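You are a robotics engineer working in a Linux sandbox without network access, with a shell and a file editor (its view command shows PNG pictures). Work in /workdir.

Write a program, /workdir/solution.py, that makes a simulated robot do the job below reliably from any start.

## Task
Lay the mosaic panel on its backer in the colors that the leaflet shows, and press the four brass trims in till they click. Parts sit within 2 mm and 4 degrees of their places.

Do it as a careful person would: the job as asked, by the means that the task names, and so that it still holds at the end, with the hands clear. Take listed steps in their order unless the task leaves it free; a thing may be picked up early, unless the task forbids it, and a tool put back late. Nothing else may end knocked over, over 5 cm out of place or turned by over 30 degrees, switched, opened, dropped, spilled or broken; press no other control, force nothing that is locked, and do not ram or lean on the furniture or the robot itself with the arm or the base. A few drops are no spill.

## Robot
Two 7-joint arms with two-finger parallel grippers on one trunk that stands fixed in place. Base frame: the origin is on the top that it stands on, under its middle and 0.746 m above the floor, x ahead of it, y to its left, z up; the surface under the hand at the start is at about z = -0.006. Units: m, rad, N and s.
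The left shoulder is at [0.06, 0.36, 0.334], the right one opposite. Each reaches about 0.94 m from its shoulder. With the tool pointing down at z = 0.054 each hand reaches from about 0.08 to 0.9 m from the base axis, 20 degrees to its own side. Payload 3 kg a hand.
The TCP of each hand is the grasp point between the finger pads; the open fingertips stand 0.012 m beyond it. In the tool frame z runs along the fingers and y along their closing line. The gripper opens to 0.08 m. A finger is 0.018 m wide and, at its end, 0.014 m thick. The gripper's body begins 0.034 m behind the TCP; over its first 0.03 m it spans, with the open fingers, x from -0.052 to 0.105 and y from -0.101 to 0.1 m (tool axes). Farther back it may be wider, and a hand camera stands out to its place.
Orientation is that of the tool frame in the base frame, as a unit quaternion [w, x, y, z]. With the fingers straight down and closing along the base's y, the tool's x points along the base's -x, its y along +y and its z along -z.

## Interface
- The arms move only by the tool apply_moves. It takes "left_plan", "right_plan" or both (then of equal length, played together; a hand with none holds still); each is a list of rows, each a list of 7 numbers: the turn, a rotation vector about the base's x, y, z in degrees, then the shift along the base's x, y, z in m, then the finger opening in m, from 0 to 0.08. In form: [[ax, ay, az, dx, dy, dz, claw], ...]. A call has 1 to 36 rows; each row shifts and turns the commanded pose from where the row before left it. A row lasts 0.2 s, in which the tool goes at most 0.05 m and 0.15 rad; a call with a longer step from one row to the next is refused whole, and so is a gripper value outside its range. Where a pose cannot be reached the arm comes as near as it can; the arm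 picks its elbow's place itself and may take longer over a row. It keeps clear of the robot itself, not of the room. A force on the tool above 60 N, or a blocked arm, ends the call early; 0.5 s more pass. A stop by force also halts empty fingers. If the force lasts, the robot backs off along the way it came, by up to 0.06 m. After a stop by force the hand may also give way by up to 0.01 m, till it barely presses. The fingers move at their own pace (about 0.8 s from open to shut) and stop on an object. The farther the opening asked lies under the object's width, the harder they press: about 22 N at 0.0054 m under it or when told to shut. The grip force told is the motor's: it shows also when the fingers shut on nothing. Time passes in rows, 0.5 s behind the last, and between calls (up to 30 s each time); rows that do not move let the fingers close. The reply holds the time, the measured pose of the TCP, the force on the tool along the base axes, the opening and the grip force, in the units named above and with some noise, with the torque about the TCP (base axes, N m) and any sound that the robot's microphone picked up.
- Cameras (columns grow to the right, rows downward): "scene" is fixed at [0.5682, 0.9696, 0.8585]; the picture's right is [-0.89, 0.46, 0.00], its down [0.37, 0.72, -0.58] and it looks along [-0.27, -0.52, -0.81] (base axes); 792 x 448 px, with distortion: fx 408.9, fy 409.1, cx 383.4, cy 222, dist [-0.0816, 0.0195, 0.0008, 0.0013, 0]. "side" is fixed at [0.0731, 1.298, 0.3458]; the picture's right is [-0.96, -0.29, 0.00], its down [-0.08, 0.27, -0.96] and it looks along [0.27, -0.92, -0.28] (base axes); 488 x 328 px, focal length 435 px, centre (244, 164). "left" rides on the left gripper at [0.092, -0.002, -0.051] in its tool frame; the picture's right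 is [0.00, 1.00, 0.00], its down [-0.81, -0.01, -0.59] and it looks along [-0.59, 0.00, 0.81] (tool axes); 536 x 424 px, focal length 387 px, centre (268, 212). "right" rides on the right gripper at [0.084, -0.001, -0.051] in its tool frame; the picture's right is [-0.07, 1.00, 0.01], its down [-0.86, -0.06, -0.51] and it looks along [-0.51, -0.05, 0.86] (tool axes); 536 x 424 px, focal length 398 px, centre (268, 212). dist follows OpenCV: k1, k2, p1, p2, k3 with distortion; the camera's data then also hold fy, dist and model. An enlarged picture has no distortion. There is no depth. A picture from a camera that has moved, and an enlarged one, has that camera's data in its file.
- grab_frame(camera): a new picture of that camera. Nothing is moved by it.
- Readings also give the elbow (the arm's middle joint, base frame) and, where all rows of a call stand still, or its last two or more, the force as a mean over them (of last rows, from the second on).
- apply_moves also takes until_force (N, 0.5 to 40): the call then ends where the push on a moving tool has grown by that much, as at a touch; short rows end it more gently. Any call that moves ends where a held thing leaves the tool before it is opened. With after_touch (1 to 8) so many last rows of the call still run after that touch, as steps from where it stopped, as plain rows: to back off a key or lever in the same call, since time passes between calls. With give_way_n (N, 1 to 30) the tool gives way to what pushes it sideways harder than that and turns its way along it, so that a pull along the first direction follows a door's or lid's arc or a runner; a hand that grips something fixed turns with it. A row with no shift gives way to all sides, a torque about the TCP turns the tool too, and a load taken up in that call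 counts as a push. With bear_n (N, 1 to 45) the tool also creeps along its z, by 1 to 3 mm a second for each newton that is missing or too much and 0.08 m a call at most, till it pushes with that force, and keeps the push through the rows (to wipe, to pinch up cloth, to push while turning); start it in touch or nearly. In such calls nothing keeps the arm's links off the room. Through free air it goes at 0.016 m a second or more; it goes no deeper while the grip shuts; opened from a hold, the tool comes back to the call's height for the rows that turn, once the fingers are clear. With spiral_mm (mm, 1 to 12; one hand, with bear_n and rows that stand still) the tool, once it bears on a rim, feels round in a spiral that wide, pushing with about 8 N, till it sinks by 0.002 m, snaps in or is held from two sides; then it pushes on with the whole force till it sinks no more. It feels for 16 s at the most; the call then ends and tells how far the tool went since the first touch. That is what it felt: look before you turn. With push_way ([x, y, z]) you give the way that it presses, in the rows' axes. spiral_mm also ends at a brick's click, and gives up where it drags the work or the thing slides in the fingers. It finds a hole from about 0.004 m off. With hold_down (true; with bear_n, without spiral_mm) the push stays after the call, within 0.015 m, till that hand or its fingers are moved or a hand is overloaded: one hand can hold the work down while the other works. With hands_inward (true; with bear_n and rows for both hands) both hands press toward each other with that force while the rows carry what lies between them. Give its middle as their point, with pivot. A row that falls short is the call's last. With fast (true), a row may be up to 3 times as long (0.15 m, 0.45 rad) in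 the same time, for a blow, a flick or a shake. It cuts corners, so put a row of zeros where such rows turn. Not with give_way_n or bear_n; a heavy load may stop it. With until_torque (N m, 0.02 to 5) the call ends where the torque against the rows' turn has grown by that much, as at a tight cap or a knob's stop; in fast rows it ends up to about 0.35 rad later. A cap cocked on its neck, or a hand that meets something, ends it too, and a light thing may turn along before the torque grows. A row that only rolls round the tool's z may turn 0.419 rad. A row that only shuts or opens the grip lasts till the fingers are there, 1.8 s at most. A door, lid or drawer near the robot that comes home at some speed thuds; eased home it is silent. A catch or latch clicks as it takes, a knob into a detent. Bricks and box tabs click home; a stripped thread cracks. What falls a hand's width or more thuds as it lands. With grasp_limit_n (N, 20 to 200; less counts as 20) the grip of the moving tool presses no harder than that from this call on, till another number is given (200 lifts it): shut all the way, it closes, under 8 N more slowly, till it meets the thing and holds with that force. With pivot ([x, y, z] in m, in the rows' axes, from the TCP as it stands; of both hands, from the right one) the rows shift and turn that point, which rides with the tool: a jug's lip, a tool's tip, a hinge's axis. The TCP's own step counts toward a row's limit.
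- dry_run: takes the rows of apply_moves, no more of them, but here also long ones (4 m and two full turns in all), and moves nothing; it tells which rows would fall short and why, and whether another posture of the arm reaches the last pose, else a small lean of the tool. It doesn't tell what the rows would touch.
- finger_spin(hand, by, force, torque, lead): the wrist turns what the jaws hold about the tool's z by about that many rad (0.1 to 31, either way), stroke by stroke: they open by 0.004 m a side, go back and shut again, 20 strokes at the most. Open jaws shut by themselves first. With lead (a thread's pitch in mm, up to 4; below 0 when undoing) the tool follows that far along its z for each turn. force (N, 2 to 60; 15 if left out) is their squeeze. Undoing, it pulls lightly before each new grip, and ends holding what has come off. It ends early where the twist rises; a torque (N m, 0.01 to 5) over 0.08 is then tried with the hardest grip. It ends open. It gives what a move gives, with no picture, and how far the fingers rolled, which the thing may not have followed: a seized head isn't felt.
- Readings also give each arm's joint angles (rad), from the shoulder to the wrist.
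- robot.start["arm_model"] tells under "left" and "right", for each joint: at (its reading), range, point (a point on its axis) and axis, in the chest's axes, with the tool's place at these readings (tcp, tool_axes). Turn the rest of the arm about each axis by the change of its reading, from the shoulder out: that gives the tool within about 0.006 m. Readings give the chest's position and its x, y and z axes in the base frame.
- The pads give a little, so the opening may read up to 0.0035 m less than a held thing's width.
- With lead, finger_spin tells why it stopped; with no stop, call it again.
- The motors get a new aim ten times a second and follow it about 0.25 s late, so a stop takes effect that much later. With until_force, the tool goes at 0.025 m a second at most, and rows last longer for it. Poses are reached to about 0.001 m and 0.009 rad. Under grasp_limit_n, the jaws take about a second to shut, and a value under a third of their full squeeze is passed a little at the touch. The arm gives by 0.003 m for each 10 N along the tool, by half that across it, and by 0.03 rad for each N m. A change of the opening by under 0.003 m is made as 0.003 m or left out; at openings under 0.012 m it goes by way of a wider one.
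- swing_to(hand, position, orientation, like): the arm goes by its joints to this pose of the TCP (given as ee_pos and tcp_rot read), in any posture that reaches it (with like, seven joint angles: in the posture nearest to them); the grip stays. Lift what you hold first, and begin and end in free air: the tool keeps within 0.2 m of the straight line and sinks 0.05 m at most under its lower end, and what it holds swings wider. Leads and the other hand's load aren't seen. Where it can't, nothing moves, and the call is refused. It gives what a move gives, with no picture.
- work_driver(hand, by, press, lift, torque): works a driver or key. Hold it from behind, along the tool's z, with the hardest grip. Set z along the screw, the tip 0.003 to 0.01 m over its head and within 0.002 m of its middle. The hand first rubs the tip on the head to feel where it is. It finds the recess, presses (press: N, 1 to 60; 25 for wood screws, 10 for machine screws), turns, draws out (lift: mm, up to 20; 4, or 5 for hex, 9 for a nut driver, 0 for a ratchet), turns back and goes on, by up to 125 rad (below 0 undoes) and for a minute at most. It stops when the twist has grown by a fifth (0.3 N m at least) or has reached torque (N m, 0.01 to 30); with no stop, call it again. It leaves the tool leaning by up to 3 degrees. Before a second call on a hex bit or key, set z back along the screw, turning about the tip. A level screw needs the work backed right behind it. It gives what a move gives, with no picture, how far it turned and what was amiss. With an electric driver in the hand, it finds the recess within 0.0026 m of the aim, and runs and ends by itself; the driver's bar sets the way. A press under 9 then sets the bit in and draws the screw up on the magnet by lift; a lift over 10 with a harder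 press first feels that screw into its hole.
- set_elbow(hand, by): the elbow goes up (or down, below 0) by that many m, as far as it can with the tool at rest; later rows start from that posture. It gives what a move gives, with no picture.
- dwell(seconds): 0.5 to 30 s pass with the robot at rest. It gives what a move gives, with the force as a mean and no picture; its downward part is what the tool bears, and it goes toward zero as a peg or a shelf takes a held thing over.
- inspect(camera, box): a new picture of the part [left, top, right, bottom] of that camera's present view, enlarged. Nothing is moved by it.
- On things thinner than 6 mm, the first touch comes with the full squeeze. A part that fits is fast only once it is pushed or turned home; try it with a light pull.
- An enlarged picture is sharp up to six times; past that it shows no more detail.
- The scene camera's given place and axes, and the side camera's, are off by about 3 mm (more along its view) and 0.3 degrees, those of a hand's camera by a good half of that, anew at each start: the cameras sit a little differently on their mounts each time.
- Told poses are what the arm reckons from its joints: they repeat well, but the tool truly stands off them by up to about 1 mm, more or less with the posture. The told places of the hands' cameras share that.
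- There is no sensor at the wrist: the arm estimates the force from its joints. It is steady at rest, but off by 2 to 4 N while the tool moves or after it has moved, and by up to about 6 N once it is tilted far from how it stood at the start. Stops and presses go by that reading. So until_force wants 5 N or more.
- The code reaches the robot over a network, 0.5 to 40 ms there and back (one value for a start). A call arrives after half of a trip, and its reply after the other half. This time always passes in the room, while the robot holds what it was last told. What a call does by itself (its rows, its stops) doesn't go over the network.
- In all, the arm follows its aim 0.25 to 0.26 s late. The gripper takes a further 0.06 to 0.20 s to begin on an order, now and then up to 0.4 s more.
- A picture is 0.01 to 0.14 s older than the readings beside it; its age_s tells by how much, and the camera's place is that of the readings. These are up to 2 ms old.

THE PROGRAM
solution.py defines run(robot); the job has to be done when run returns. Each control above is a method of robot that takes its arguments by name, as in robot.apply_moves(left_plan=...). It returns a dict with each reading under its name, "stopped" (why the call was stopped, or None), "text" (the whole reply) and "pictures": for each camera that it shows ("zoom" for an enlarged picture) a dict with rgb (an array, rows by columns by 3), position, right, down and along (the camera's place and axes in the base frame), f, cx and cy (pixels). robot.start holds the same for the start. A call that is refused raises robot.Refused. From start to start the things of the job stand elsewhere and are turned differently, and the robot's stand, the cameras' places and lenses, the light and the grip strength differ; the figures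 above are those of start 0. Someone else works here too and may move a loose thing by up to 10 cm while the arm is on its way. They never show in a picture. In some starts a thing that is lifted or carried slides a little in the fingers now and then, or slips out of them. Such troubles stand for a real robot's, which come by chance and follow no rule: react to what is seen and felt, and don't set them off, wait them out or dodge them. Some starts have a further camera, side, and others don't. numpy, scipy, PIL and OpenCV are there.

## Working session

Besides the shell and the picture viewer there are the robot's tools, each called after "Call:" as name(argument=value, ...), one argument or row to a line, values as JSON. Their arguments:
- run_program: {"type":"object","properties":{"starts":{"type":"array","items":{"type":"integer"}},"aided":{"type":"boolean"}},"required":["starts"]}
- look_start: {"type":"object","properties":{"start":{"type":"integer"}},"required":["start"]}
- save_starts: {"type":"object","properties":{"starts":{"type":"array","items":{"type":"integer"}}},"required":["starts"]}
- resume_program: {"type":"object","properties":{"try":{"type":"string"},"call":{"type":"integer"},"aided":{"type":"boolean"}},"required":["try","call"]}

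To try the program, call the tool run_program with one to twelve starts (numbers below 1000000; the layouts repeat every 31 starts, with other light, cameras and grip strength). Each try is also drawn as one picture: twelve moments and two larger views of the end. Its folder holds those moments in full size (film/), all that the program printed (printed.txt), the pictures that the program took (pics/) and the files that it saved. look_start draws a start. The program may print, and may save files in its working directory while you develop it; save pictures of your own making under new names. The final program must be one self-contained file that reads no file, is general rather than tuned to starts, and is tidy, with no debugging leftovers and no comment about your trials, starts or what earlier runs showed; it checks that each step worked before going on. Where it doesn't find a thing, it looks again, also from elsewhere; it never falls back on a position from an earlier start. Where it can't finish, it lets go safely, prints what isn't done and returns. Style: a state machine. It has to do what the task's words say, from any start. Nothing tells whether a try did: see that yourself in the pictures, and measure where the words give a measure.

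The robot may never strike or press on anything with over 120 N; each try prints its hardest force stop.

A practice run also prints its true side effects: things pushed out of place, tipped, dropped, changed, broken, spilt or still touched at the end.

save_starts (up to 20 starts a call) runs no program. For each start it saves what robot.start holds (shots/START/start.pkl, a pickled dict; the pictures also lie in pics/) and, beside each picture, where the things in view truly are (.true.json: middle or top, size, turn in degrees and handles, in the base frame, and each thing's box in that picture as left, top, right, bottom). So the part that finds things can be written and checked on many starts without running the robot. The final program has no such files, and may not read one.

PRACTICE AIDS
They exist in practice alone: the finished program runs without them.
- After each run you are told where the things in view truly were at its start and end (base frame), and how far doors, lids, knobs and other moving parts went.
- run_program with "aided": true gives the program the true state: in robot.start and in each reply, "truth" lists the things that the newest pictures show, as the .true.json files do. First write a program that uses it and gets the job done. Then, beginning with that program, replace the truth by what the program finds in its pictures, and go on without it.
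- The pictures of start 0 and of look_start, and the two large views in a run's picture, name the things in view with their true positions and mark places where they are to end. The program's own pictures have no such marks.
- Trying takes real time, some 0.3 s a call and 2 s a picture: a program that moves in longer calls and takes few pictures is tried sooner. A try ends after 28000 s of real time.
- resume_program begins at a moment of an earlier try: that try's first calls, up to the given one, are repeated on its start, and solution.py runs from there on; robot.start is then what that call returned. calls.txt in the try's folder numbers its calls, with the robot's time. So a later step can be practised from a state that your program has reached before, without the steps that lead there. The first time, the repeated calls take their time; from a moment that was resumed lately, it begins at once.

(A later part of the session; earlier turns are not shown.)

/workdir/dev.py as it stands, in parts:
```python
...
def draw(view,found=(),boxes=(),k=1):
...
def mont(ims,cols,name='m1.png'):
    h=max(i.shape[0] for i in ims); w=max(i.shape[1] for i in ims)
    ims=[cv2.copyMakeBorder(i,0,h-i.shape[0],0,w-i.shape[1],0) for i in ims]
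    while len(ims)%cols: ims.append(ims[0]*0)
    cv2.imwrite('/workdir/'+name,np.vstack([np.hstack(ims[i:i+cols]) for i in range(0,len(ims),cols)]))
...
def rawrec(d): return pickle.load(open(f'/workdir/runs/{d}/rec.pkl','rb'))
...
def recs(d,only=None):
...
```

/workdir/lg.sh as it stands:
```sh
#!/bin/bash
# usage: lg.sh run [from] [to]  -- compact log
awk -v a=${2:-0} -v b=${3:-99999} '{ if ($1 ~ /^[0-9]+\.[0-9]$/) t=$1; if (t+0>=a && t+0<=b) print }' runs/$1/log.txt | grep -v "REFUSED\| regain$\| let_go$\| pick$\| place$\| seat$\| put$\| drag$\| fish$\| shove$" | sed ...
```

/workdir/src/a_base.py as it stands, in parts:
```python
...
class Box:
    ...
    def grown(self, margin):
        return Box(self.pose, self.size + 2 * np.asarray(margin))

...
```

```bash
cd /workdir && cat src/e_vision.py
```

```text
# --------------------------------------------------------------------------
# Vision
# --------------------------------------------------------------------------

FIXED = 1e-5                      # as a spread: the fit leaves this value as it is

# Lightness and two hues. The hues count more, as a glossy black tile can be just as light as the mat.
TONES = np.array([[0.6, 0.6, 0.6], [3.2, -3.2, 0.0], [0.8, 0.8, -1.6]]) / 110


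def pick_pixels(image, pixels):
    """Bilinear look-up of an array of pixel positions."""
    at = (pixels - 0.5).astype(np.float32).reshape(-1, pixels.shape[-2], 2)
    found = cv2.remap(image, at, None, cv2.INTER_LINEAR, borderMode=cv2.BORDER_REPLICATE)
    return found.reshape(*pixels.shape[:-1], *image.shape[2:])


def camera_pose(picture):
    axes = np.stack([picture["right"], picture["down"], picture["along"]], 1)
    return Pose(np.array(picture["position"], float), Rotation.from_matrix(axes).as_matrix())


class View:
    """A picture of a hand camera, with the camera's pose and the boxes that block its sight."""

    def __init__(self, picture, mount, blockers):
        self.rgb = picture["rgb"].astype(np.float32)
        self.tones = cv2.GaussianBlur(cv2.transform(self.rgb, TONES), (0, 0), 0.6)
        self.told = camera_pose(picture)
        self.pose = self.told * mount
        self.focal, self.centre = picture["f"], np.array([picture["cx"], picture["cy"]])
        self.shape = np.array(self.rgb.shape[1::-1])
        self.blockers = list(blockers)

    def project(self, points):
        local = self.pose.to_local(points)
        return self.centre + self.focal * local[..., :2] / np.maximum(local[..., 2:], 1e-3)

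    def sees(self, points, blockers=()):
        pixels = self.project(points)
        seen = np.all((pixels > 3) & (pixels < self.shape - 3), -1)
        for box in (*self.blockers, *blockers):
            seen &= ~box.hides(self.pose.pos, points)
        return seen

    def colours(self, points):
        return pick_pixels(self.rgb, self.project(points))

    def usual_colour(self, points, blockers=()):
        """The median colour of those of the points that are in sight, or None."""
        seen = self.sees(points, blockers)
        return np.median(self.colours(points)[seen], 0) + 1 if seen.sum() > 8 else None

    def greenness(self, points):
        """A picture that is 1 where it is as green as at the points, and 0 where it is grey or redder."""
        mat = self.usual_colour(points)
        rgb = np.log(cv2.GaussianBlur(self.rgb, (0, 0), 0.6) / (128 if mat is None else mat) + 0.1)
        return np.clip(1 + (rgb[..., 1] - rgb[..., 0]) / 0.2, 0, 1)


def pieces(start, end, length, trim, beside=((0, 0, 0),)):
    """A line, less trim at both ends, cut into pieces.

    Each is a row of its middle, its half vector and the offsets of four edges that run along it.
    """
    span = np.linalg.norm(end - start)
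    way = (end - start) / span
    count = max(1, int(round((span - 2 * trim) / length)))
    half = (span - 2 * trim) / count / 2
    rows = np.tile(np.vstack([start, way * half, np.resize(beside, (4, 3))]), (count, 1, 1))
    rows[:, 0] += way * (trim + half * (2 * np.arange(count)[:, None] + 1))
    return rows


@dataclass
class Sightings:
    """Where pieces of a model's lines were found in a view."""
    view: View
    points: np.ndarray       # in the model's frame
    ways: np.ndarray         # along the line, in the model's frame
    normals: np.ndarray      # across the line, in the picture
    pixels: np.ndarray
    weights: np.ndarray
    reach: np.ndarray        # how far it was looked for, in pixels

    def misses(self, points):
        return np.sum((self.view.project(points) - self.pixels) * self.normals, 1)

    def trust(self, misses):
        scatter = np.maximum(0.5, self.reach / 4)
        return self.weights / scatter ** 2 / (1 + (0.6 * misses / scatter) ** 2) ** 2


def sight(view, pose, lines, reach, blockers, scale=1.0, greenness=None):
    """Look across each piece of a model for its pattern of edges, whichever of their sides is the lighter.

    With greenness, only an edge counts that is greener on the right of its line.
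    """
    ends = pose.to_world((lines[:, :1] + np.linspace(-1, 1, 7)[:, None] * lines[:, 1:2]) * scale)
    beside = pose.to_world((lines[:, :1] + lines[:, 2:]) * scale)
    seen = view.sees(np.concatenate([ends[:, ::6], beside], 1), blockers).all(1)
    if not seen.any():
        return None
    lines, ends = lines[seen], ends[seen]
    along = view.project(ends)
    normals = (along[:, -1] - along[:, 0])[:, ::-1] * [1, -1]
    normals /= np.linalg.norm(normals, axis=1, keepdims=True) + 1e-9
    shifts = np.sum((view.project(beside[seen]) - along[:, 3:4]) * normals[:, None], 2)
    reach = np.clip(reach * view.focal / view.pose.to_local(ends[:, 3])[:, 2], 1.5, 30)

    span = np.ceil(reach.max() + np.abs(shifts).max()) + 4
    across = np.arange(-span - 0.75, span + 0.8, 0.5)[:, None] * normals[:, None, None]
    profile = pick_pixels(view.tones if greenness is None else greenness, along[:, :, None] + across).mean(1)
    steps = profile[:, :-3] - profile[:, 3:]
    contrast = np.linalg.norm(steps, axis=2) if greenness is None else np.maximum(steps, 0)
    offsets = np.arange(-np.ceil(reach.max()) - 1, np.ceil(reach.max()) + 1.1, 0.5)
    row = np.arange(len(lines))
    where = np.broadcast_arrays(row[:, None, None], 2 * (shifts[..., None] + offsets + span))
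    response = ndimage.map_coordinates(contrast / (contrast + 0.3), where, order=1).mean(1)

    inner = response[:, 1:-1]
    peaks = (inner >= response[:, :-2]) & (inner > response[:, 2:]) & (np.abs(offsets[1:-1]) <= reach[:, None])
    best = np.argmax(peaks * inner * np.exp(-0.3 * (offsets[1:-1] / reach[:, None]) ** 2), 1) + 1
    before, peak, after = response[row, best - 1], response[row, best], response[row, best + 1]
    found = offsets[best] + 0.25 * np.clip((after - before) / (2 * peak - before - after + 1e-9), -1, 1)
    weights = peaks.any(1) * peak ** 2 / (peak ** 2 + 0.13 ** 2)
    return Sightings(view, lines[:, 0], lines[:, 1], normals, along[:, 3] + found[:, None] * normals, weights, reach)


def fit_lines(look, misses, spread, reach):
    """Robust least squares for values that are expected within spread of zero.

    look(values, width) sights a model, in ever narrower bands; misses(values, sightings) compares it with them.
    Returns the values and, of the pieces last sighted, their middles, their ways and how well they agree (0 to 1).
    """
    values, stiffness, found = np.zeros(len(spread)), np.asarray(spread, float) ** -2, []
    for width in np.geomspace(reach, MM, 2 + int(np.ceil(1.5 * np.log2(reach / MM)))):
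        found = [sightings for sightings in look(values, width) if sightings]
        if not found:
            return values, np.zeros((1, 3)), np.zeros((1, 3)), np.zeros(1)
        for _ in range(3):
            each = misses(values, found)
            now, weights = np.concatenate(each), np.concatenate([s.trust(m) for s, m in zip(found, each)])
            slope = np.stack([np.concatenate(misses(values + 1e-5 * unit, found)) - now
                              for unit in np.eye(len(values))], 1) / 1e-5
            gram = slope.T @ (weights[:, None] * slope) + np.diag(stiffness)
            values = values - np.linalg.solve(gram, slope.T @ (weights * now) + stiffness * values)
    results = [(s.points, s.ways, s.weights * np.exp(-(m / np.maximum(1.2, 0.6 * s.reach)) ** 4))
               for s, m in zip(found, misses(values, found))]
    return values, *map(np.concatenate, zip(*results))


def fit_score(agreement, groups):
    """From 0 to 1: half of it tells how well all pieces agree, half how well the worst group of them does."""
    return float(agreement.mean() + min(agreement[group].mean() if group.any() else 0.5 for group in groups)) / 2


def backer_outline(eye, top_only):
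    """Pieces of the backer's outline as an eye (given in the backer's frame) sees it, less the red mark."""
    edges = []
    for axis, side in itertools.product((0, 1), (-1, 1)):
        out = side * np.eye(3)[axis]
        way, half = np.cross(UP, out) * PLATE / 2, PLATE[axis] / 2
        profile = ((half - BEVEL, 0), (half, BEVEL), (half, PLATE[2] - BEVEL), (half - BEVEL, PLATE[2]),
                   (FIELD[axis] / 2 + CHANNEL + RIB_CREST / 2, PLATE[2] + RIB_HIGH))
        far, high = max(profile[2 * top_only:], key=lambda corner: (corner[0] - eye @ out) / (eye[2] - corner[1]))
        edges.append(pieces(far * out + high * UP - way, far * out + high * UP + way, 5 * MM, 8 * MM))
    edges = np.concatenate(edges)
    return edges[(np.abs(edges[:, 0, 0]) > MARK / 2 + 5 * MM) | (edges[:, 0, 1] > 0)]


def rib_edges(slots, eye):
    """Pieces of the ribs that an eye (given in the backer's frame) sees from one side."""
    edges = []
    for start, end in np.pad(rib_lines(slots), ((0, 0), (0, 0), (0, 1)), constant_values=PLATE[2] + RIB_HIGH):
        out = np.cross(end - start, UP) / np.linalg.norm(end - start)
        slant = (eye - start) @ out / (eye - start)[2]
        if abs(slant) > 0.2:
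            out *= np.sign(slant) / 2
            foot = out * RIB_THICK - RIB_HIGH * UP
            edges.append(pieces(start, end, 7 * MM, 2.5 * MM,
                                (foot, foot + RIB_WALL * UP, out * RIB_CREST, -out * RIB_CREST)))
    return np.concatenate(edges)


def box_edges(box, eye):
    """Pieces of the upper edges of a level box, with the lower ones that an eye can see."""
    edges, size = [], box.size - 0.6 * BEVEL
    for axis, side in itertools.product((0, 1), (-1, 1)):
        out, way = side * box.pose.rot[:, axis], box.pose.rot[:, 1 - axis] * size[1 - axis] / 2
        rim = box.pose.pos + (out * size[axis] + UP * size[2]) / 2
        shows_side = (eye - rim) @ out > 0.15 * (eye - rim)[2]
        edges.append(pieces(rim - way, rim + way, max(4 * MM, size[1 - axis] / 9), 1.8 * MM,
                            (0 * UP, -size * UP * shows_side)))
    return np.concatenate(edges)


def sight_backer(view, backer, slots, width, blockers):
    """In a wide band, look for the backer's outline against the mat; in a narrow one, for its rim, ribs and parts."""
    eye = backer.pose.to_local(view.pose.pos) / backer.scale
    laid = [slot for slot in slots if slot.filled]
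    hiding = [*blockers, *(backer.seat(slot).grown((MM / 2, MM / 2, -MM / 2)) for slot in laid)]
    if width > 1.7 * MM:
        lines, greenness = [backer_outline(eye, False)], view.greenness(backer.ring(12 * MM))
    else:
        lines, greenness = [backer_outline(eye, True)] + [rib_edges(slots, eye)] * bool(slots), None
        lines += [box_edges(slot.box, slot.box.pose.pos + UP) for slot in laid]
    return sight(view, backer.pose, np.concatenate(lines), width, hiding, backer.scale, greenness)


def fit_backer(view, backer, slots, blockers, reach, spread):
    """Refine the backer on its edges, within spread (shift, height, yaw, scale). Also gives a score from 0 to 1."""
    shift, height, yaw, scale = spread

    def look(values, width):
        return [sight_backer(view, backer.changed(values), slots, width, blockers)]

    def misses(values, found):
        return [s.misses(backer.changed(values).to_world(s.points)) for s in found]

    values, _, ways, agreement = fit_lines(look, misses, [shift, shift, height, yaw, scale], reach)
    return backer.changed(values), fit_score(agreement, ways.T[:2] != 0)


def locate_backer(view, backer, slots, blockers):
    """The best fit of the backer in a close view. Its ribs show as sheaves of lines, so several starts are tried."""
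    def fit(shift):
        return fit_backer(view, backer.changed([*shift, 0, 0, 0]), slots, blockers, 1.6 * MM, (2 * MM, MM, 0.01, FIXED))

    for steps in (range(-1, 2), range(-3, 4)):
        best = max(map(fit, itertools.product(np.multiply(steps, 2.2 * MM), repeat=2)), key=lambda result: result[1])
        if best[1] > 0.84:
            break
    return best


def fit_box(views, box, reach, spread):
    """Refine a box on its edges, within spread (three shifts, three turns). Also gives a score from 0 to 1.

    Several views may differ a little on where it lies.
    """
    own, slack = Box(flat_pose(0, 0, 0, 0), box.size), [0.2 * MM] * 2 * len(views) if len(views) > 1 else []

    def pose(values, view):
        x, y = values[6:].reshape(-1, 2)[views.index(view)] if slack else (0, 0)
        return box.pose.nudged(values).shifted([x, y, 0])

    def look(values, width):
        poses = [(view, pose(values, view)) for view in views]
        return [sight(view, at, box_edges(own, at.to_local(view.pose.pos)), width, []) for view, at in poses]

    def misses(values, found):
        return [s.misses(pose(values, s.view).to_world(s.points)) for s in found]

    values, points, _, agreement = fit_lines(look, misses, [*spread, *slack], reach)
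    sides = (points / (box.size - BEVEL)).T[:2]
    return Box(box.pose.nudged(values), box.size), fit_score(agreement, np.vstack([sides, -sides]) > 0.5)


def fit_held(view, box):
    """A part in the fingers and its score: at the depth at which it was gripped, unless it has clearly slid."""
    firm = fit_box([view], box, 6 * MM, (5 * MM, 0.4 * MM, 0.25 * MM, 0.003, 0.01, 0.005))
    guesses = [Box(box.pose.nudged([x * MM, 0, 0, 0, 0, 0]), box.size) for x in (0, -8, 8)]
    slid = max((fit_box([view], guess, 6 * MM, (5 * MM, MM, 3 * MM, 0.003, 0.1, 0.01)) for guess in guesses),
               key=lambda fit: fit[1])
    return slid if slid[1] > firm[1] + 0.12 else firm


def rectangles(view, middle, radius, sizes, step, contrast, least):
    """Rectangles of the given sizes whose outlines show in the level plane through middle.

    Returns (score, key of the size, pose), the best first.
    """
    points = grid(Pose(middle, np.eye(3)), radius, radius, step)
    blur = 0.4 * step * view.focal / np.linalg.norm(view.pose.pos - middle)
    plan = pick_pixels(cv2.GaussianBlur(view.tones, (0, 0), blur), view.project(points))
    seen = view.sees(points).astype(np.float32)
    size, centre = len(plan), len(plan) // 2
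    best = {key: np.zeros((2, size, size), np.float32) for key in sizes}
    for degrees in np.arange(0, 180, 2.5):
        warp = cv2.getRotationMatrix2D((centre, centre), degrees, 1)
        image = cv2.warpAffine(plan, warp, (size, size))
        valid = cv2.erode(cv2.warpAffine(seen, warp, (size, size)), np.ones((5, 5))) > 0.99
        steps = [cv2.blur(cv2.Sobel(image, -1, dx, 1 - dx, ksize=1), (5 - 4 * dx, 1 + 4 * dx)) for dx in (1, 0)]
        steps = [np.sqrt(cv2.transform(s * s, np.ones((1, 3)))) for s in steps]
        ends, sides = (np.clip(a - 0.5 * b, 0, None) ** 2 * valid for a, b in (steps, steps[::-1]))
        ends, sides = ends / (ends + contrast ** 2), sides / (sides + contrast ** 2)
        for key, (length, width, _) in sizes.items():
            long, wide = round(length / step), round(width / step)
            end = cv2.blur(ends, (1, int(0.8 * wide) | 1))
            side = cv2.blur(sides, (int(0.9 * long) | 1, 1))
            four = [np.roll(end, long // 2, 1), np.roll(end, long // 2 - long, 1),
                    np.roll(side, wide // 2, 0), np.roll(side, wide // 2 - wide, 0)]
            crossing = cv2.dilate(end, np.ones((1, max(1, long - 9))))
            score = np.minimum.reduce(four) / 2 + sum(four) / 8 - 0.15 * crossing
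            score[:, :long // 2] = score[:, -long // 2:] = 0
            score = cv2.warpAffine(score, warp, (size, size), flags=cv2.WARP_INVERSE_MAP | cv2.INTER_NEAREST)
            better = score > best[key][0]
            best[key][0][better], best[key][1][better] = score[better], np.radians(degrees)
    found = []
    for key, (score, yaw) in best.items():
        for row, column in np.argwhere((score > least) & (score >= ndimage.maximum_filter(score, 7))):
            found.append((float(score[row, column]), key, Pose(points[row, column], turn_z(float(yaw[row, column])))))
    return sorted(found, key=lambda item: -item[0])


def aim_point(view, height):
    """Where the middle of the picture meets the level plane at that height."""
    way = view.pose.rot[:, 2]
    return view.pose.pos + way * (height - view.pose.pos[2]) / way[2]


def mark_contrast(view, backer):
    """How much redder the rim of the backer is at the place of the mark than beside it."""
    strip = grid(flat_pose(0, 3 * MM - PLATE[1] / 2, PLATE[2], 0), FIELD[0] / 2, 6 * MM, MM)
    red, green, blue = np.log(view.colours(backer.to_world(strip)) + 10).transpose(2, 0, 1)
    redness, x = (red - green - np.abs(green - blue) / 2).max(0), np.abs(strip[0, :, 0])
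    return np.percentile(redness[x < 0.4 * MARK], 30) - np.percentile(redness[x > 0.6 * MARK], 70)


def mat_contrast(view, backer):
    """How much greener it is just outside the backer's rim than just inside, on the second worst of its sides."""
    outside, inside = (np.log(view.colours(backer.ring(by)) + 10) @ [-1, 1, 0] for by in (8 * MM, -6 * MM))
    return np.sort(np.median(outside - inside, 0))[1]


def find_backer(view, table, scales):
    """The backer in a view from high above, or None: a rectangle that is less green than the mat, with a red mark."""
    sizes = {scale: PLATE * scale for scale in scales}
    for _, scale, pose in rectangles(view, aim_point(view, table + PLATE[2]), 0.4, sizes, 3.5 * MM, 0.5, 0.2)[:30]:
        guess = Backer(pose.raised(-PLATE[2]), scale)
        if view.sees(guess.ring(10 * MM)).mean() > 0.9 and mat_contrast(view, guess) > 0.05:
            backer, score = fit_backer(view, guess, [], [], 7 * MM, (0.01, FIXED, 0.05, FIXED + np.std(scales)))
            backer = max(backer, backer.changed([0, 0, 0, np.pi, 0]), key=lambda way: mark_contrast(view, way))
            if score > 0.5 and mark_contrast(view, backer) > 0.25:
                return backer
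    return None


def calibrate(views, backer, spread):
    """A hand camera's true mount and the backer, from that camera's views of the backer out of several poses."""
    shift, height, yaw, scale = spread

    def mount(values):
        return Pose(values[5:8], turn(values[8:11]))

    def settle(values):
        for view, slack in zip(views, values[11:].reshape(-1, 6)):
            view.pose = (view.told * mount(values)).nudged(slack)
        return backer.changed(values)

    def look(values, width):
        at = settle(values)
        return [sight_backer(view, at, [], width, []) for view in views]

    def misses(values, found):
        at = settle(values)
        return [s.misses(at.to_world(s.points)) for s in found]

    spread = ([shift, shift, height, yaw, scale] + [2.5 * MM] * 3 + [0.004] * 3
              + ([0.15 * MM] * 3 + [0.0005] * 3) * len(views))
    values, _, _, agreement = fit_lines(look, misses, spread, 12 * MM)
    if agreement.mean() < 0.6:
        raise Setback("the backer was not seen well enough to gauge the camera")
    return mount(values), settle(values)
```

```bash
cd /workdir && python - <<'E'
from dev import *
R = rawrec('030_start1')
V = recs(R,[193,243,245])
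mont([draw(v,boxes=[v.backer.box]) for v in V],3)
E
```

```text
(no output)
```

View /workdir/m1.png

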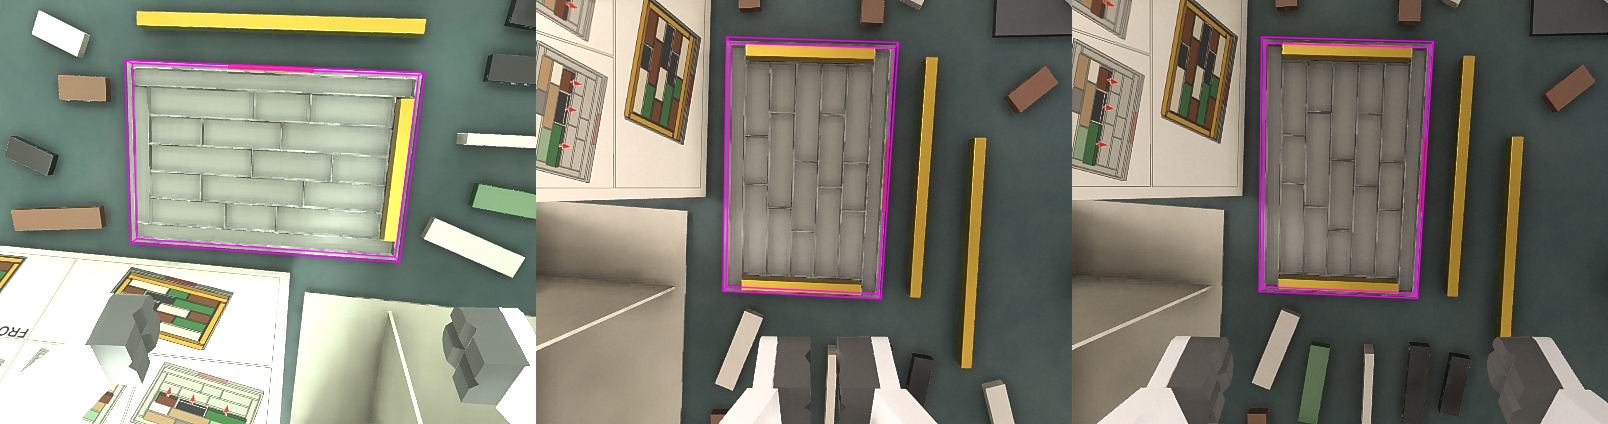

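```bash
cd /workdir && cat src/f_find.py; cat ed.py
```

```text
def find_stands(views, backer):
    """The line where the mat ends at the feet of the stands, as arrays of y and x."""
    step, (x, y, table) = 3 * MM, backer.pose.pos
    points = grid(flat_pose(x + 0.14, y, table, 0), 0.16, 0.54, step)
    feet = []
    for view in views:
        shade = np.log((view.colours(points) + 1) / mat_colour(view, backer))
        other = (shade[..., 0] - shade[..., 1] > 0.12) | (np.abs(shade[..., 1]) > 0.5)
        seen = view.sees(points, [backer.box])
        stand = ndimage.binary_opening(ndimage.binary_fill_holes(other & seen), np.ones((16, 16)))
        first = stand.argmax(1)
        before = np.arange(len(first)), np.maximum(first - 2, 0)
        feet.append(np.where((first > 2) & view.sees(points[before]), points[0, first, 0], np.nan))
    feet = np.array(feet)
    known = np.isfinite(feet).any(0)
    if known.sum() < 30:
        raise Setback("the leaflet stands were not seen")
    foot_y, foot_x = points[known, 0, 1], np.nanmedian(feet[:, known], 0)
    slope = np.median((foot_x[25:] - foot_x[:-25]) / (foot_y[25:] - foot_y[:-25]))
    beyond = foot_x - slope * foot_y
    beyond = np.clip(ndimage.median_filter(beyond, 15), *np.median(beyond) + [-0.04, 0.04])
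    foot_y, beyond = np.r_[y - 2, foot_y, y + 2], np.pad(ndimage.minimum_filter(beyond, 25), 1, "minimum")
    return foot_y, slope * foot_y + beyond - step


def find_ends(views, backer, room):
    """Where this job's place ends along the table: just beyond a blue tape, or with none, well beyond the parts."""
    points = grid(backer.pose.shifted([-0.06, 0, 0]), 0.58, 0.1, 4 * MM)
    tape = []
    for view in views:
        red, green, blue = np.log((view.colours(points) + 1) / mat_colour(view, backer)).transpose(2, 0, 1)
        tape.extend(room.along(points[(blue - green > 0.14) & (blue > red) & view.sees(points)]))
    middle, ends = room.along(backer.pose.pos), []
    for side in (-1, 1):
        far = [side * (at - middle) for at in tape if side * (at - middle) > 0.3]
        ends.append(middle + side * (np.median(far) + 0.045 if len(far) > 80 else 0.58))
    return ends


def mat_colour(view, backer):
    _, y, table = aim_point(view, backer.pose.pos[2])
    area = grid(flat_pose(backer.pose.pos[0] - 0.06, y, table, 0), 0.14, 0.25, 0.01).reshape(-1, 3)
    colour = view.usual_colour(area[np.abs(area[:, 1] - backer.pose.pos[1]) < 0.47], [backer.box])
    if colour is None:
        raise Setback("the mat is out of sight")
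    return colour


def colour_gap(tint, pattern):
    """How unlike two colours are. Lightness counts little, as gloss changes it."""
    red, green, blue = np.subtract(tint, pattern)
    return float(np.linalg.norm([red - green, green - blue, (red + green + blue) / 10]))


def is_colour(tint, colour):
    """Whether a tint is near that of a colour, and nearer to it than to the others and to the backer's grey."""
    gap = colour_gap(tint, TINTS[colour])
    return gap < 0.4 and all(gap < colour_gap(tint, other) + 0.04 for other in (*TINTS.values(), (1, 1, 1)))


def top_colour(view, box):
    return view.usual_colour(grid(box.pose * flat_pose(0, 0, box.size[2] / 2, 0), *box.size[:2] * 0.35, 2 * MM))


def flank_colour(view, box):
    """The colour of the long side of a box that faces the camera, or None."""
    _, y, z = box.pose.to_local(view.pose.pos)
    points = np.linspace([-0.4, np.sign(y) / 2, 0.15], [0.4, np.sign(y) / 2, 0.15], 20) * box.size
    return view.usual_colour(box.pose.to_world(points)) if abs(y) > 0.25 * z else None


def find_parts(view, sizes, middle, radius, grey, wanted):
    """The parts that lie on the level of the point middle and within radius of it, where wanted(box) allows them."""
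    parts, high = [], np.mean([size[2] for size in sizes.values()])
    for score, kind, pose in rectangles(view, middle + high * UP, radius, sizes, 2 * MM, 0.12, 0.55):
        box = Box(pose.raised(sizes[kind][2] / 2 - high), sizes[kind])
        if wanted(box) and all(box.gap(part.box) > -4 * MM for part in parts):
            box, fit = fit_box([view], box, 4 * MM, (5 * MM, 5 * MM, FIXED, FIXED, FIXED, 0.1))
            colour = top_colour(view, box)
            if score + fit > 1.25 and colour is not None:
                parts.append(Part(kind, box, tint=colour / grey, score=score + fit))
    return parts


def lying_shapes(view, size, middle, radius):
    """Rough boxes, with scores, for a part near a point of the table: on its bottom or side, at several heights."""
    eye = view.pose.pos
    boxes = [(shape, bottom + shape[2]) for shape in (size, size[[0, 2, 1]]) for bottom in np.arange(4) * 8 * MM]
    nearness = [1 - top / (eye - middle)[2] for _, top in boxes]
    outlines = {key: shape / nearness[key] for key, (shape, _) in enumerate(boxes)}
    for score, key, pose in rectangles(view, middle, radius, outlines, 2 * MM, 0.12, 0.3):
        shape = boxes[key][0]
        yield score, Box(Pose(eye + nearness[key] * (pose.pos - eye) - shape[2] / 2 * UP, pose.rot), shape)


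def can_rest(box, solids, table, slack):
    """Whether a box lies on the table or on one of the solids: neither in them nor in the air, give or take slack."""
    def sunk(by):
        points = grid(box.pose * flat_pose(0, 0, -box.size[2] / 2, 0), *box.size[:2] / 2 - 3 * MM, 3 * MM) - by * UP
        return points[..., 2].min() < table or any(solid.contains(points).any() for solid in solids)

    return not sunk(-slack) and (sunk(RIB_HIGH) or sunk(RIB_HIGH + slack))


def find_stray(views, greys, size, colour, middle, radius, seats, possible):
    """A part that may have fallen anyhow, even into one of the seats, out of views from several sides.

    Gives its box and a score; possible(box, slack) tells where a part can lie.
    """
    faces = [top_colour] + [flank_colour] * (colour == "black")      # a glossy black top can look just like the backer

    def likely(box, slack):
        tints = [seen / grey for view, grey in zip(views, greys) for face in faces
                 if (seen := face(view, box)) is not None]
        return tints and is_colour(min(tints, key=sum), colour) and possible(box, slack)

    def fit(guess, reach):
        box, score = fit_box(views, guess, reach, (5 * MM, 5 * MM, 6 * MM, 0.3, 0.01 / size[0], 0.1))
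        return box, score - 0.4 * max(0.0, box.pose.tilt - 0.1)

    guesses = sorted((guess for view in views for guess in lying_shapes(view, size, middle, radius)),
                     key=lambda guess: -guess[0])
    fits = [fit(box, 6 * MM) for box in itertools.islice((box for _, box in guesses if likely(box, 9 * MM)), 40)]
    fits += [fit(seat, 3 * MM) for seat in seats if np.linalg.norm(seat.pose.pos - middle) < radius]
    return max((found for found in fits if likely(found[0], 3 * MM)), key=lambda found: found[1], default=(None, 0))


def fallen_part(kind, colour, box, table):
    """The part in a box that find_stray gave. Of its roll only as much is kept as a hand can follow."""
    flat = box.levelled()
    if flat.bottom < table + 2.5 * MM:
        part = Part(kind, flat.shifted((table - flat.bottom) * UP), colour)
        return replace(part, stray=part.on_side)
    roll = np.arcsin(box.pose.rot[2, 1])
    excess = roll - np.clip(roll, -0.22, 0.22)
    pose = box.pose.nudged([0, 0, -abs(excess) * box.size[1] / 2, -excess, 0, 0])
    return Part(kind, Box(pose, box.size), colour, stray=True)


def merge_parts(sightings, slots):
    """One part for each of the slots that it can fill, out of sightings that may repeat or contradict each other."""
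    parts = []
    for part in sorted(sightings, key=lambda part: -part.score):
        same = next((other for other in parts if part.box.gap(other.box) < -4 * MM), None)
        if same is None:
            parts.append(part)
        elif same.kind == part.kind:
            same.tint = min(same.tint, part.tint, key=sum)
    cost = np.array([[colour_gap(part.tint, TINTS[slot.colour]) - 0.2 * part.score if part.kind == slot.kind else 9
                      for slot in slots] for part in parts]).reshape(len(parts), len(slots))
    pairs = [(i, j) for i, j in zip(*linear_sum_assignment(np.minimum(cost, 0))) if cost[i, j] < 0]
    return [replace(parts[i], colour=slots[j].colour) for i, j in pairs]


def brass_frames(rgb):
    """The corners, clockwise, of the closed brass frames in a picture."""
    rgb = cv2.GaussianBlur(rgb, (0, 0), 0.7) / np.percentile(rgb, 97, (0, 1))
    brass = (rgb[..., :2].min(2) - rgb[..., 2] > 0.24 * rgb.max(2) + 0.02).astype(np.uint8)
    brass = cv2.morphologyEx(brass, cv2.MORPH_CLOSE, np.ones((5, 5)))
    frames = []
    for contour in cv2.findContours(brass, cv2.RETR_EXTERNAL, cv2.CHAIN_APPROX_SIMPLE)[0]:
        hull = cv2.convexHull(contour)
        if cv2.contourArea(contour) > max(1500, 0.85 * cv2.contourArea(hull), 0.035 * cv2.arcLength(hull, True) ** 2):
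            corners = cv2.approxPolyN(hull, 4).reshape(4, 2).astype(np.float32)
            frames.append(corners if cv2.contourArea(corners, True) > 0 else corners[::-1])
    return frames


def read_figure(rgb, corners):
    """The rows of (kind, colour) in the leaflet's figure of the finished panel, or None if it is unclear."""
    margin, half = 30, (FIELD / 2 + (CHANNEL + SIZES["long trim"][1]) / 2) / MM
    middle = half + margin
    upright = np.float32(middle + half * [[-1, -1], [1, -1], [1, 1], [-1, 1]])
    turned = np.array([cv2.warpPerspective(rgb, cv2.getPerspectiveTransform(np.roll(corners, k, 0), upright),
                                           (2 * middle).astype(int)) for k in range(4)])

    def patch(figure, left, top, right, bottom):
        (left, top), (right, bottom) = np.round(middle + [[left, top], [right, bottom]]).astype(int)
        return figure[top:bottom, left:right]

    def mark(figure):
        red, green, blue = patch(figure, -25, half[1], 25, half[1] + 18).mean(1).T
        return np.max(red - green - np.abs(green - blue))

    figure = max(turned / np.percentile(turned[0], 80, (0, 1)), key=mark)
    layouts = [kinds for count in (3, 4) for kinds in itertools.product(TILES, repeat=count)
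               if abs(sum(SIZES[kind][0] + JOINT for kind in kinds) - FIELD[0]) < MM]

    def reading(number, kinds):
        row, worst, y = [], 0.0, (number - ROWS // 2) * ROW_PITCH / MM
        joints = (np.cumsum([0] + [SIZES[kind][0] + JOINT for kind in kinds]) - FIELD[0] / 2) / MM
        for kind, (left, right) in zip(kinds, itertools.pairwise(joints)):
            inks = np.median(patch(figure, left + 9, y - 4, right - 9, y + 4), 0)
            gap, colour = min((max(colour_gap(ink, INKS[colour]) for ink in inks), colour) for colour in INKS)
            row.append((kind, colour))
            worst = max(worst, gap)
        return worst, tuple(row)

    gaps, rows = zip(*(min(reading(number, kinds) for kinds in layouts) for number in range(ROWS)))
    return rows if max(gaps) < 0.16 and mark(figure) > 0.02 else None


def read_leaflet(view):
    """The readings of all figures of the finished panel that a view shows."""
    return [rows for corners in brass_frames(view.rgb) if (rows := read_figure(view.rgb, corners))]


def ed(f,*pairs):
    f='/workdir/'+f; s=open(f).read()
    for a,b in zip(pairs[::2],pairs[1::2]):
        assert s.count(a)==1,(s.count(a),a)
        s=s.replace(a,b)
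    open(f,'w').write(s)
def cut(f,a,b,new):
    f='/workdir/'+f; s=open(f).read(); assert s.count(a)==1,(s.count(a),a)
    i=s.index(a); j=s.index(b,i+1) if b else len(s)
    open(f,'w').write(s[:i]+new+s[j:])
```

```bash
cd /workdir && for s in 6 7 8 9; do echo "== $s"; ./lg.sh 030_start$s | grep -v " true" | grep -B4 -A3 "^[a-z_]*: " | cut -c1-125; done | head -120
```

```text
== 6
 #37 box 0.78 d [ 0.1 0.7 -0. ] [-0. 0. 0.8]
 touch 0.2 over table, 6.2 over lowest
 width -1.2
 heard None | stopped stopped (right hand): the held thing left the tool; the commanded pose
place: stopped (right hand): the held thing left the tool; the commanded pose is now the measured one
 #38 backer 0.88 d [-0. 0.2 -0. ] -0.16 deg
 #41 stray black 91 0.93 ([0.432, 0.078, 0.005]), 'yaw 48 tilt 3 h 9')
 425.0 CHOOSE left pick brown short tile of step 4 short tile [ 0.328 -0.364] [0.03 0.352] lean 0 cost 1.8 cpu 0.2
--
 touch 21.9 over table, 9.1 over lowest
 touch 21.1 over table, 4.6 over lowest
 467.0 CHOOSE right pick None medium tile [0.172 0.273] [ 0.038 -0.057] lean 18 cost 0.8 cpu 1.3
 #44 box 0.37 d [-0.3 0.7 0. ] [-0. -0. 2.9]
pick: the white medium tile is not where it was
 #45 backer 0.89 d [ 0. 0.9 -0. ] 0.08 deg
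 #48 stray white 68 0.65 ([0.171, 0.271, 0.005]), 'yaw 120 tilt 2 h 9')
 513.8 CHOOSE right pick None medium tile [0.171 0.271] [ 0.039 -0.055] lean 18 cost 0.5 cpu 1.4
 #49 box 0.32 d [-0.4 1.5 0. ] [-0. -0. 3.3]
pick: the white medium tile is not where it was
 #50 backer 0.89 d [ 0. -0.1 -0. ] 0.01 deg
 #53 stray white 68 0.65 ([0.171, 0.271, 0.005]), 'yaw 120 tilt 3 h 9')
 544.9 survey
--
 touch 20.3 over table, 8.2 over lowest
 touch 20.5 over table, 4.0 over lowest
 637.5 CHOOSE right pick None long tile [0.432 0.078] [-0.162 0.078] lean 0 cost 0.3 cpu 0.7
 #63 box 0.47 d [ 0.9 0.5 -0. ] [0. 0. 0.4]
pick: the black long tile is not where it was
 #64 backer 0.88 d [-0.3 -0.1 -0. ] -0.17 deg
 #67 stray black 91 0.88 ([0.432, 0.078, 0.003]), 'yaw 48 tilt 1 h 9')
 673.3 CHOOSE right pick None long tile [0.432 0.078] [-0.162 0.078] lean 0 cost 0.6 cpu 0.7
== 7
 touch 16.0 over table, 6.9 over lowest
 #23 backer 0.92 d [ 2.4 -1.4 -0. ] 0.09 deg
 165.5 CHOOSE left pick black short tile of step 2 short tile [ 0.319 -0.272] [0.076 0.179] lean 0 cost 0.5 cpu 0.2
 #24 box 0.40 d [ 0.2 -0.8 -0. ] [-0. -0. 1.9]
pick: the black short tile is not where it was
 #25 backer 0.90 d [ 0.6 0.2 -0. ] 0.01 deg
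 #28 stray black 51 0.86 ([ 0.319, -0.27 , 0.004]), 'yaw 97 tilt 2 h 11')
 188.1 CHOOSE left pick white long tile of step 2 long tile [0.38 0.155] [ 0.013 -0.165] lean 0 cost 0.5 cpu 0.2
--
 touch 19.5 over table, 4.5 over lowest
 touch 22.7 over table, 3.3 over lowest
 219.3 CHOOSE left pick black short tile of step 2 short tile [ 0.319 -0.27 ] [0.076 0.178] lean 0 cost 0.5 cpu 0.1
 #31 box 0.38 d [ 0.3 -0.6 -0. ] [-0. -0. -0.3]
pick: the black short tile is not where it was
 #32 backer 0.92 d [ 0.4 0.3 -0. ] 0.17 deg
 #35 stray black 51 0.90 ([ 0.319, -0.27 , 0.004]), 'yaw 97 tilt 2 h 11')
 243.1 CHOOSE left pick black short tile of step 2 short tile [ 0.319 -0.27 ] [0.076 0.178] lean 0 cost 0.7 cpu 0.1
 #36 box 0.47 d [ 0.4 -0.3 -0. ] [-0. -0. -0.1]
pick: the black short tile is not where it was
 #37 backer 0.91 d [-0.2 -0. -0. ] -0.06 deg
 #40 stray black 51 0.88 ([ 0.364, -0.176, 0.017]), 'yaw 90 tilt 5 h 11')
 269.1 CHOOSE right fish None short tile [ 0.364 -0.176] [0.006 0.307] lean 0 cost 0.8 cpu 0.4
fish: the short tile was not caught
 #41 backer 0.87 d [ 0.1 -0.7 -0. ] -0.04 deg
 #44 stray black 51 0.53 ([ 0.387, -0.096, 0.023]), 'yaw 94 tilt 6 h 11')
 335.0 survey
 parts 18 of 18, cpu 5.2
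 365.3 CHOOSE left pick black short tile of step 2 short tile [ 0.319 -0.272] [0.076 0.179] lean 0 cost 0.6 cpu 0.1
 #51 box 0.37 d [ 0.3 -0.7 -0. ] [-0. -0. -0.3]
pick: the black short tile is not where it was
 #52 backer 0.93 d [-0. 0.6 -0. ] 0.04 deg
 #55 stray black 51 0.77 ([ 0.319, -0.27 , 0.004]), 'yaw 97 tilt 2 h 11')
 389.6 survey
--
 616.0 CHOOSE left pick white medium tile of step 4 medium tile [0.228 0.275] [ 0.109 -0.328] lean 0 cost 3.3 cpu 0.1
 #74 box 0.95 d [2. 0.3 0. ] [0. 0. 2.]
 touch -0.1 over table, 5.9 over lowest
 heard None | stopped stopped in row 2 (left hand): the held thing left the tool; the comman
pick: the medium tile is not held as it should be
 #75 backer 0.91 d [-0.1 -0.7 -0. ] -0.04 deg
 #78 stray white 78 0.96 ([0.229, 0.275, 0.007]), 'yaw 109 tilt 4 h 11')
 696.7 CHOOSE left pick white medium tile of step 4 medium tile [0.229 0.275] [ 0.108 -0.329] lean 0 cost 3.2 cpu 0.1
--
 #93 box 0.96 d [0.7 0.8 0. ] [ 0. 0. -0.7]
 touch -0.2 over table, 5.8 over lowest
 width -1.4
 heard None | stopped stopped (left hand): the held thing left the tool; the commanded pose 
place: stopped (left hand): the held thing left the tool; the commanded pose is now the measured one
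 #94 backer 0.91 d [ 0.2 0.1 -0. ] -0.07 deg
 #97 stray green 51 0.92 ([ 0.28 , -0.069, 0.017]), 'yaw 91 tilt 1 h 11')
 968.7 CHOOSE right shove green short tile of step 6 short tile [ 0.28 -0.069] [0. 0.001] lean 0 cost 0.1 cpu 0.3
--
 #100 box 0.95 d [1.9 0. 0. ] [0. 0. 0.8]
 touch 0.3 over table, 6.3 over lowest
 width -1.4
 heard None | stopped stopped (right hand): the held thing left the tool; the commanded pose
place: stopped (right hand): the held thing left the tool; the commanded pose is now the measured one
 #101 backer 0.82 d [ 0.3 -0.8 -0. ] -0.12 deg
 #104 stray brown 78 0.95 ([ 0.313, -0.065, 0.028]), 'yaw 108 tilt 0 h 11')
1049.1 CHOOSE right fish None medium tile [ 0.313 -0.065] [-0.063 0.176] lean 0 cost 0.6 cpu 0.3
== 8
== 9
 #46 box 0.96 d [0.7 1.9 0. ] [ 0. -0. 1.7]
 touch 0.2 over table, 6.2 over lowest
 width -1.5
 heard None | stopped stopped (right hand): the held thing left the tool; the commanded pose
place: stopped (right hand): the held thing left the tool; the commanded pose is now the measured one
 #47 backer 0.92 d [-0.7 -0.5 0. ] -0.01 deg
 #50 stray brown 47 0.92 ([ 0.344, -0.097, 0.026]), 'yaw 78 tilt 1 h 10')
 516.4 CHOOSE left fish None short tile [ 0.344 -0.097] [-0.174 -0.091] lean 0 cost 0.8 cpu 0.4
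--
 #55 backer 0.90 d [0.6 0.5 0.1] 0.05 deg
 touch 22.0 over table, 9.0 over lowest
 touch 22.1 over table, 4.5 over lowest
 588.2 CHOOSE left pick None medium tile [0.041 0.169] [ 0.269 -0.017] lean 0 cost 2.9 cpu 0.5
pick: the mat is out of sight
 #57 backer 0.93 d [-0.5 -0.8 0. ] -0.04 deg
 #60 stray white 72 0.90 ([0.042, 0.168, 0.005]), 'yaw 52 tilt 0 h 10')
 656.1 CHOOSE left pick None medium tile [0.042 0.168] [ 0.268 -0.016] lean 0 cost 3.0 cpu 0.5
--
 touch 0.3 over table, 6.3 over lowest
 lifted along 0.026 width 10.9 F [ 1.6 -0.3 1.2] T [0.29 0.09 0.15]
 width -0.9
 touch 19.5 over table, 25.7 over lowest
put: the part did not come down on the table
 touch 19.8 over table, 24.9 over lowest
 touch 17.6 over table, 23.3 over lowest
```

```bash
cd /workdir && python - <<'E'
from dev import *
ims=[]
for s,ns in ((6,[44,49,63]),(7,[24,31,36,51,40]),(9,[56])):
    V = recs(rawrec(f'030_start{s}'),ns)
    ims+=[draw(v,boxes=[v.part.grown((.012,.012,0))] if v.part else []) for v in V]
mont(ims,3)
E
./lg.sh 030_start9 1100 1260 | grep -v " true"
```

```text
 #83 box 0.73 d [-0.9 0.3 -0. ] [-0. -0.1 -0.1]
 #83 backer 0.91 d [-0.6 0.8 -0.3] 0.00 deg
 touch 24.4 over table, 6.6 over lowest
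1117.8 latch
 touch 28.8 over table, 5.3 over lowest
 heard snap | stopped None
1124.2 CHOOSE right pick None short trim [ 0.219 -0.373] [0.031 0.025] lean 0 cost 3.9 cpu 0.8
 #84 box 0.92 d [-0. -0.4 -0. ] [ 0. 0. -0.6]
 touch 0.3 over table, 6.3 over lowest
 lifted along 0.026 width 10.9 F [ 1.6 -0.3 1.2] T [0.29 0.09 0.15]
 width -0.9
 touch 19.5 over table, 25.7 over lowest
put: the part did not come down on the table
 touch 19.8 over table, 24.9 over lowest
 touch 17.6 over table, 23.3 over lowest
 touch 12.7 over table, 20.6 over lowest
 touch 9.0 over table, 15.0 over lowest
 #85 backer 0.92 d [0.4 0.5 0. ] 0.18 deg
 #88 stray brass 129 0.93 ([ 0.31 , -0.309, 0.008]), 'yaw 3 tilt 6 h 16')
1260.0 CHOOSE left pick brass short trim of step 7 short trim [ 0.31 -0.309] [0.017 0.129] lean 0 cost 0.4 cpu 0.1
 #89 box 0.92 d [0.4 0.8 0. ] [-0. 0. 0.]
 touch 0.4 over table, 6.4 over lowest
 lifted along 0.000 width 10.2 F [-1.3 -1.2 -2.8] T [ 0.04 -0.16 -0.14]
 width -1.6
```

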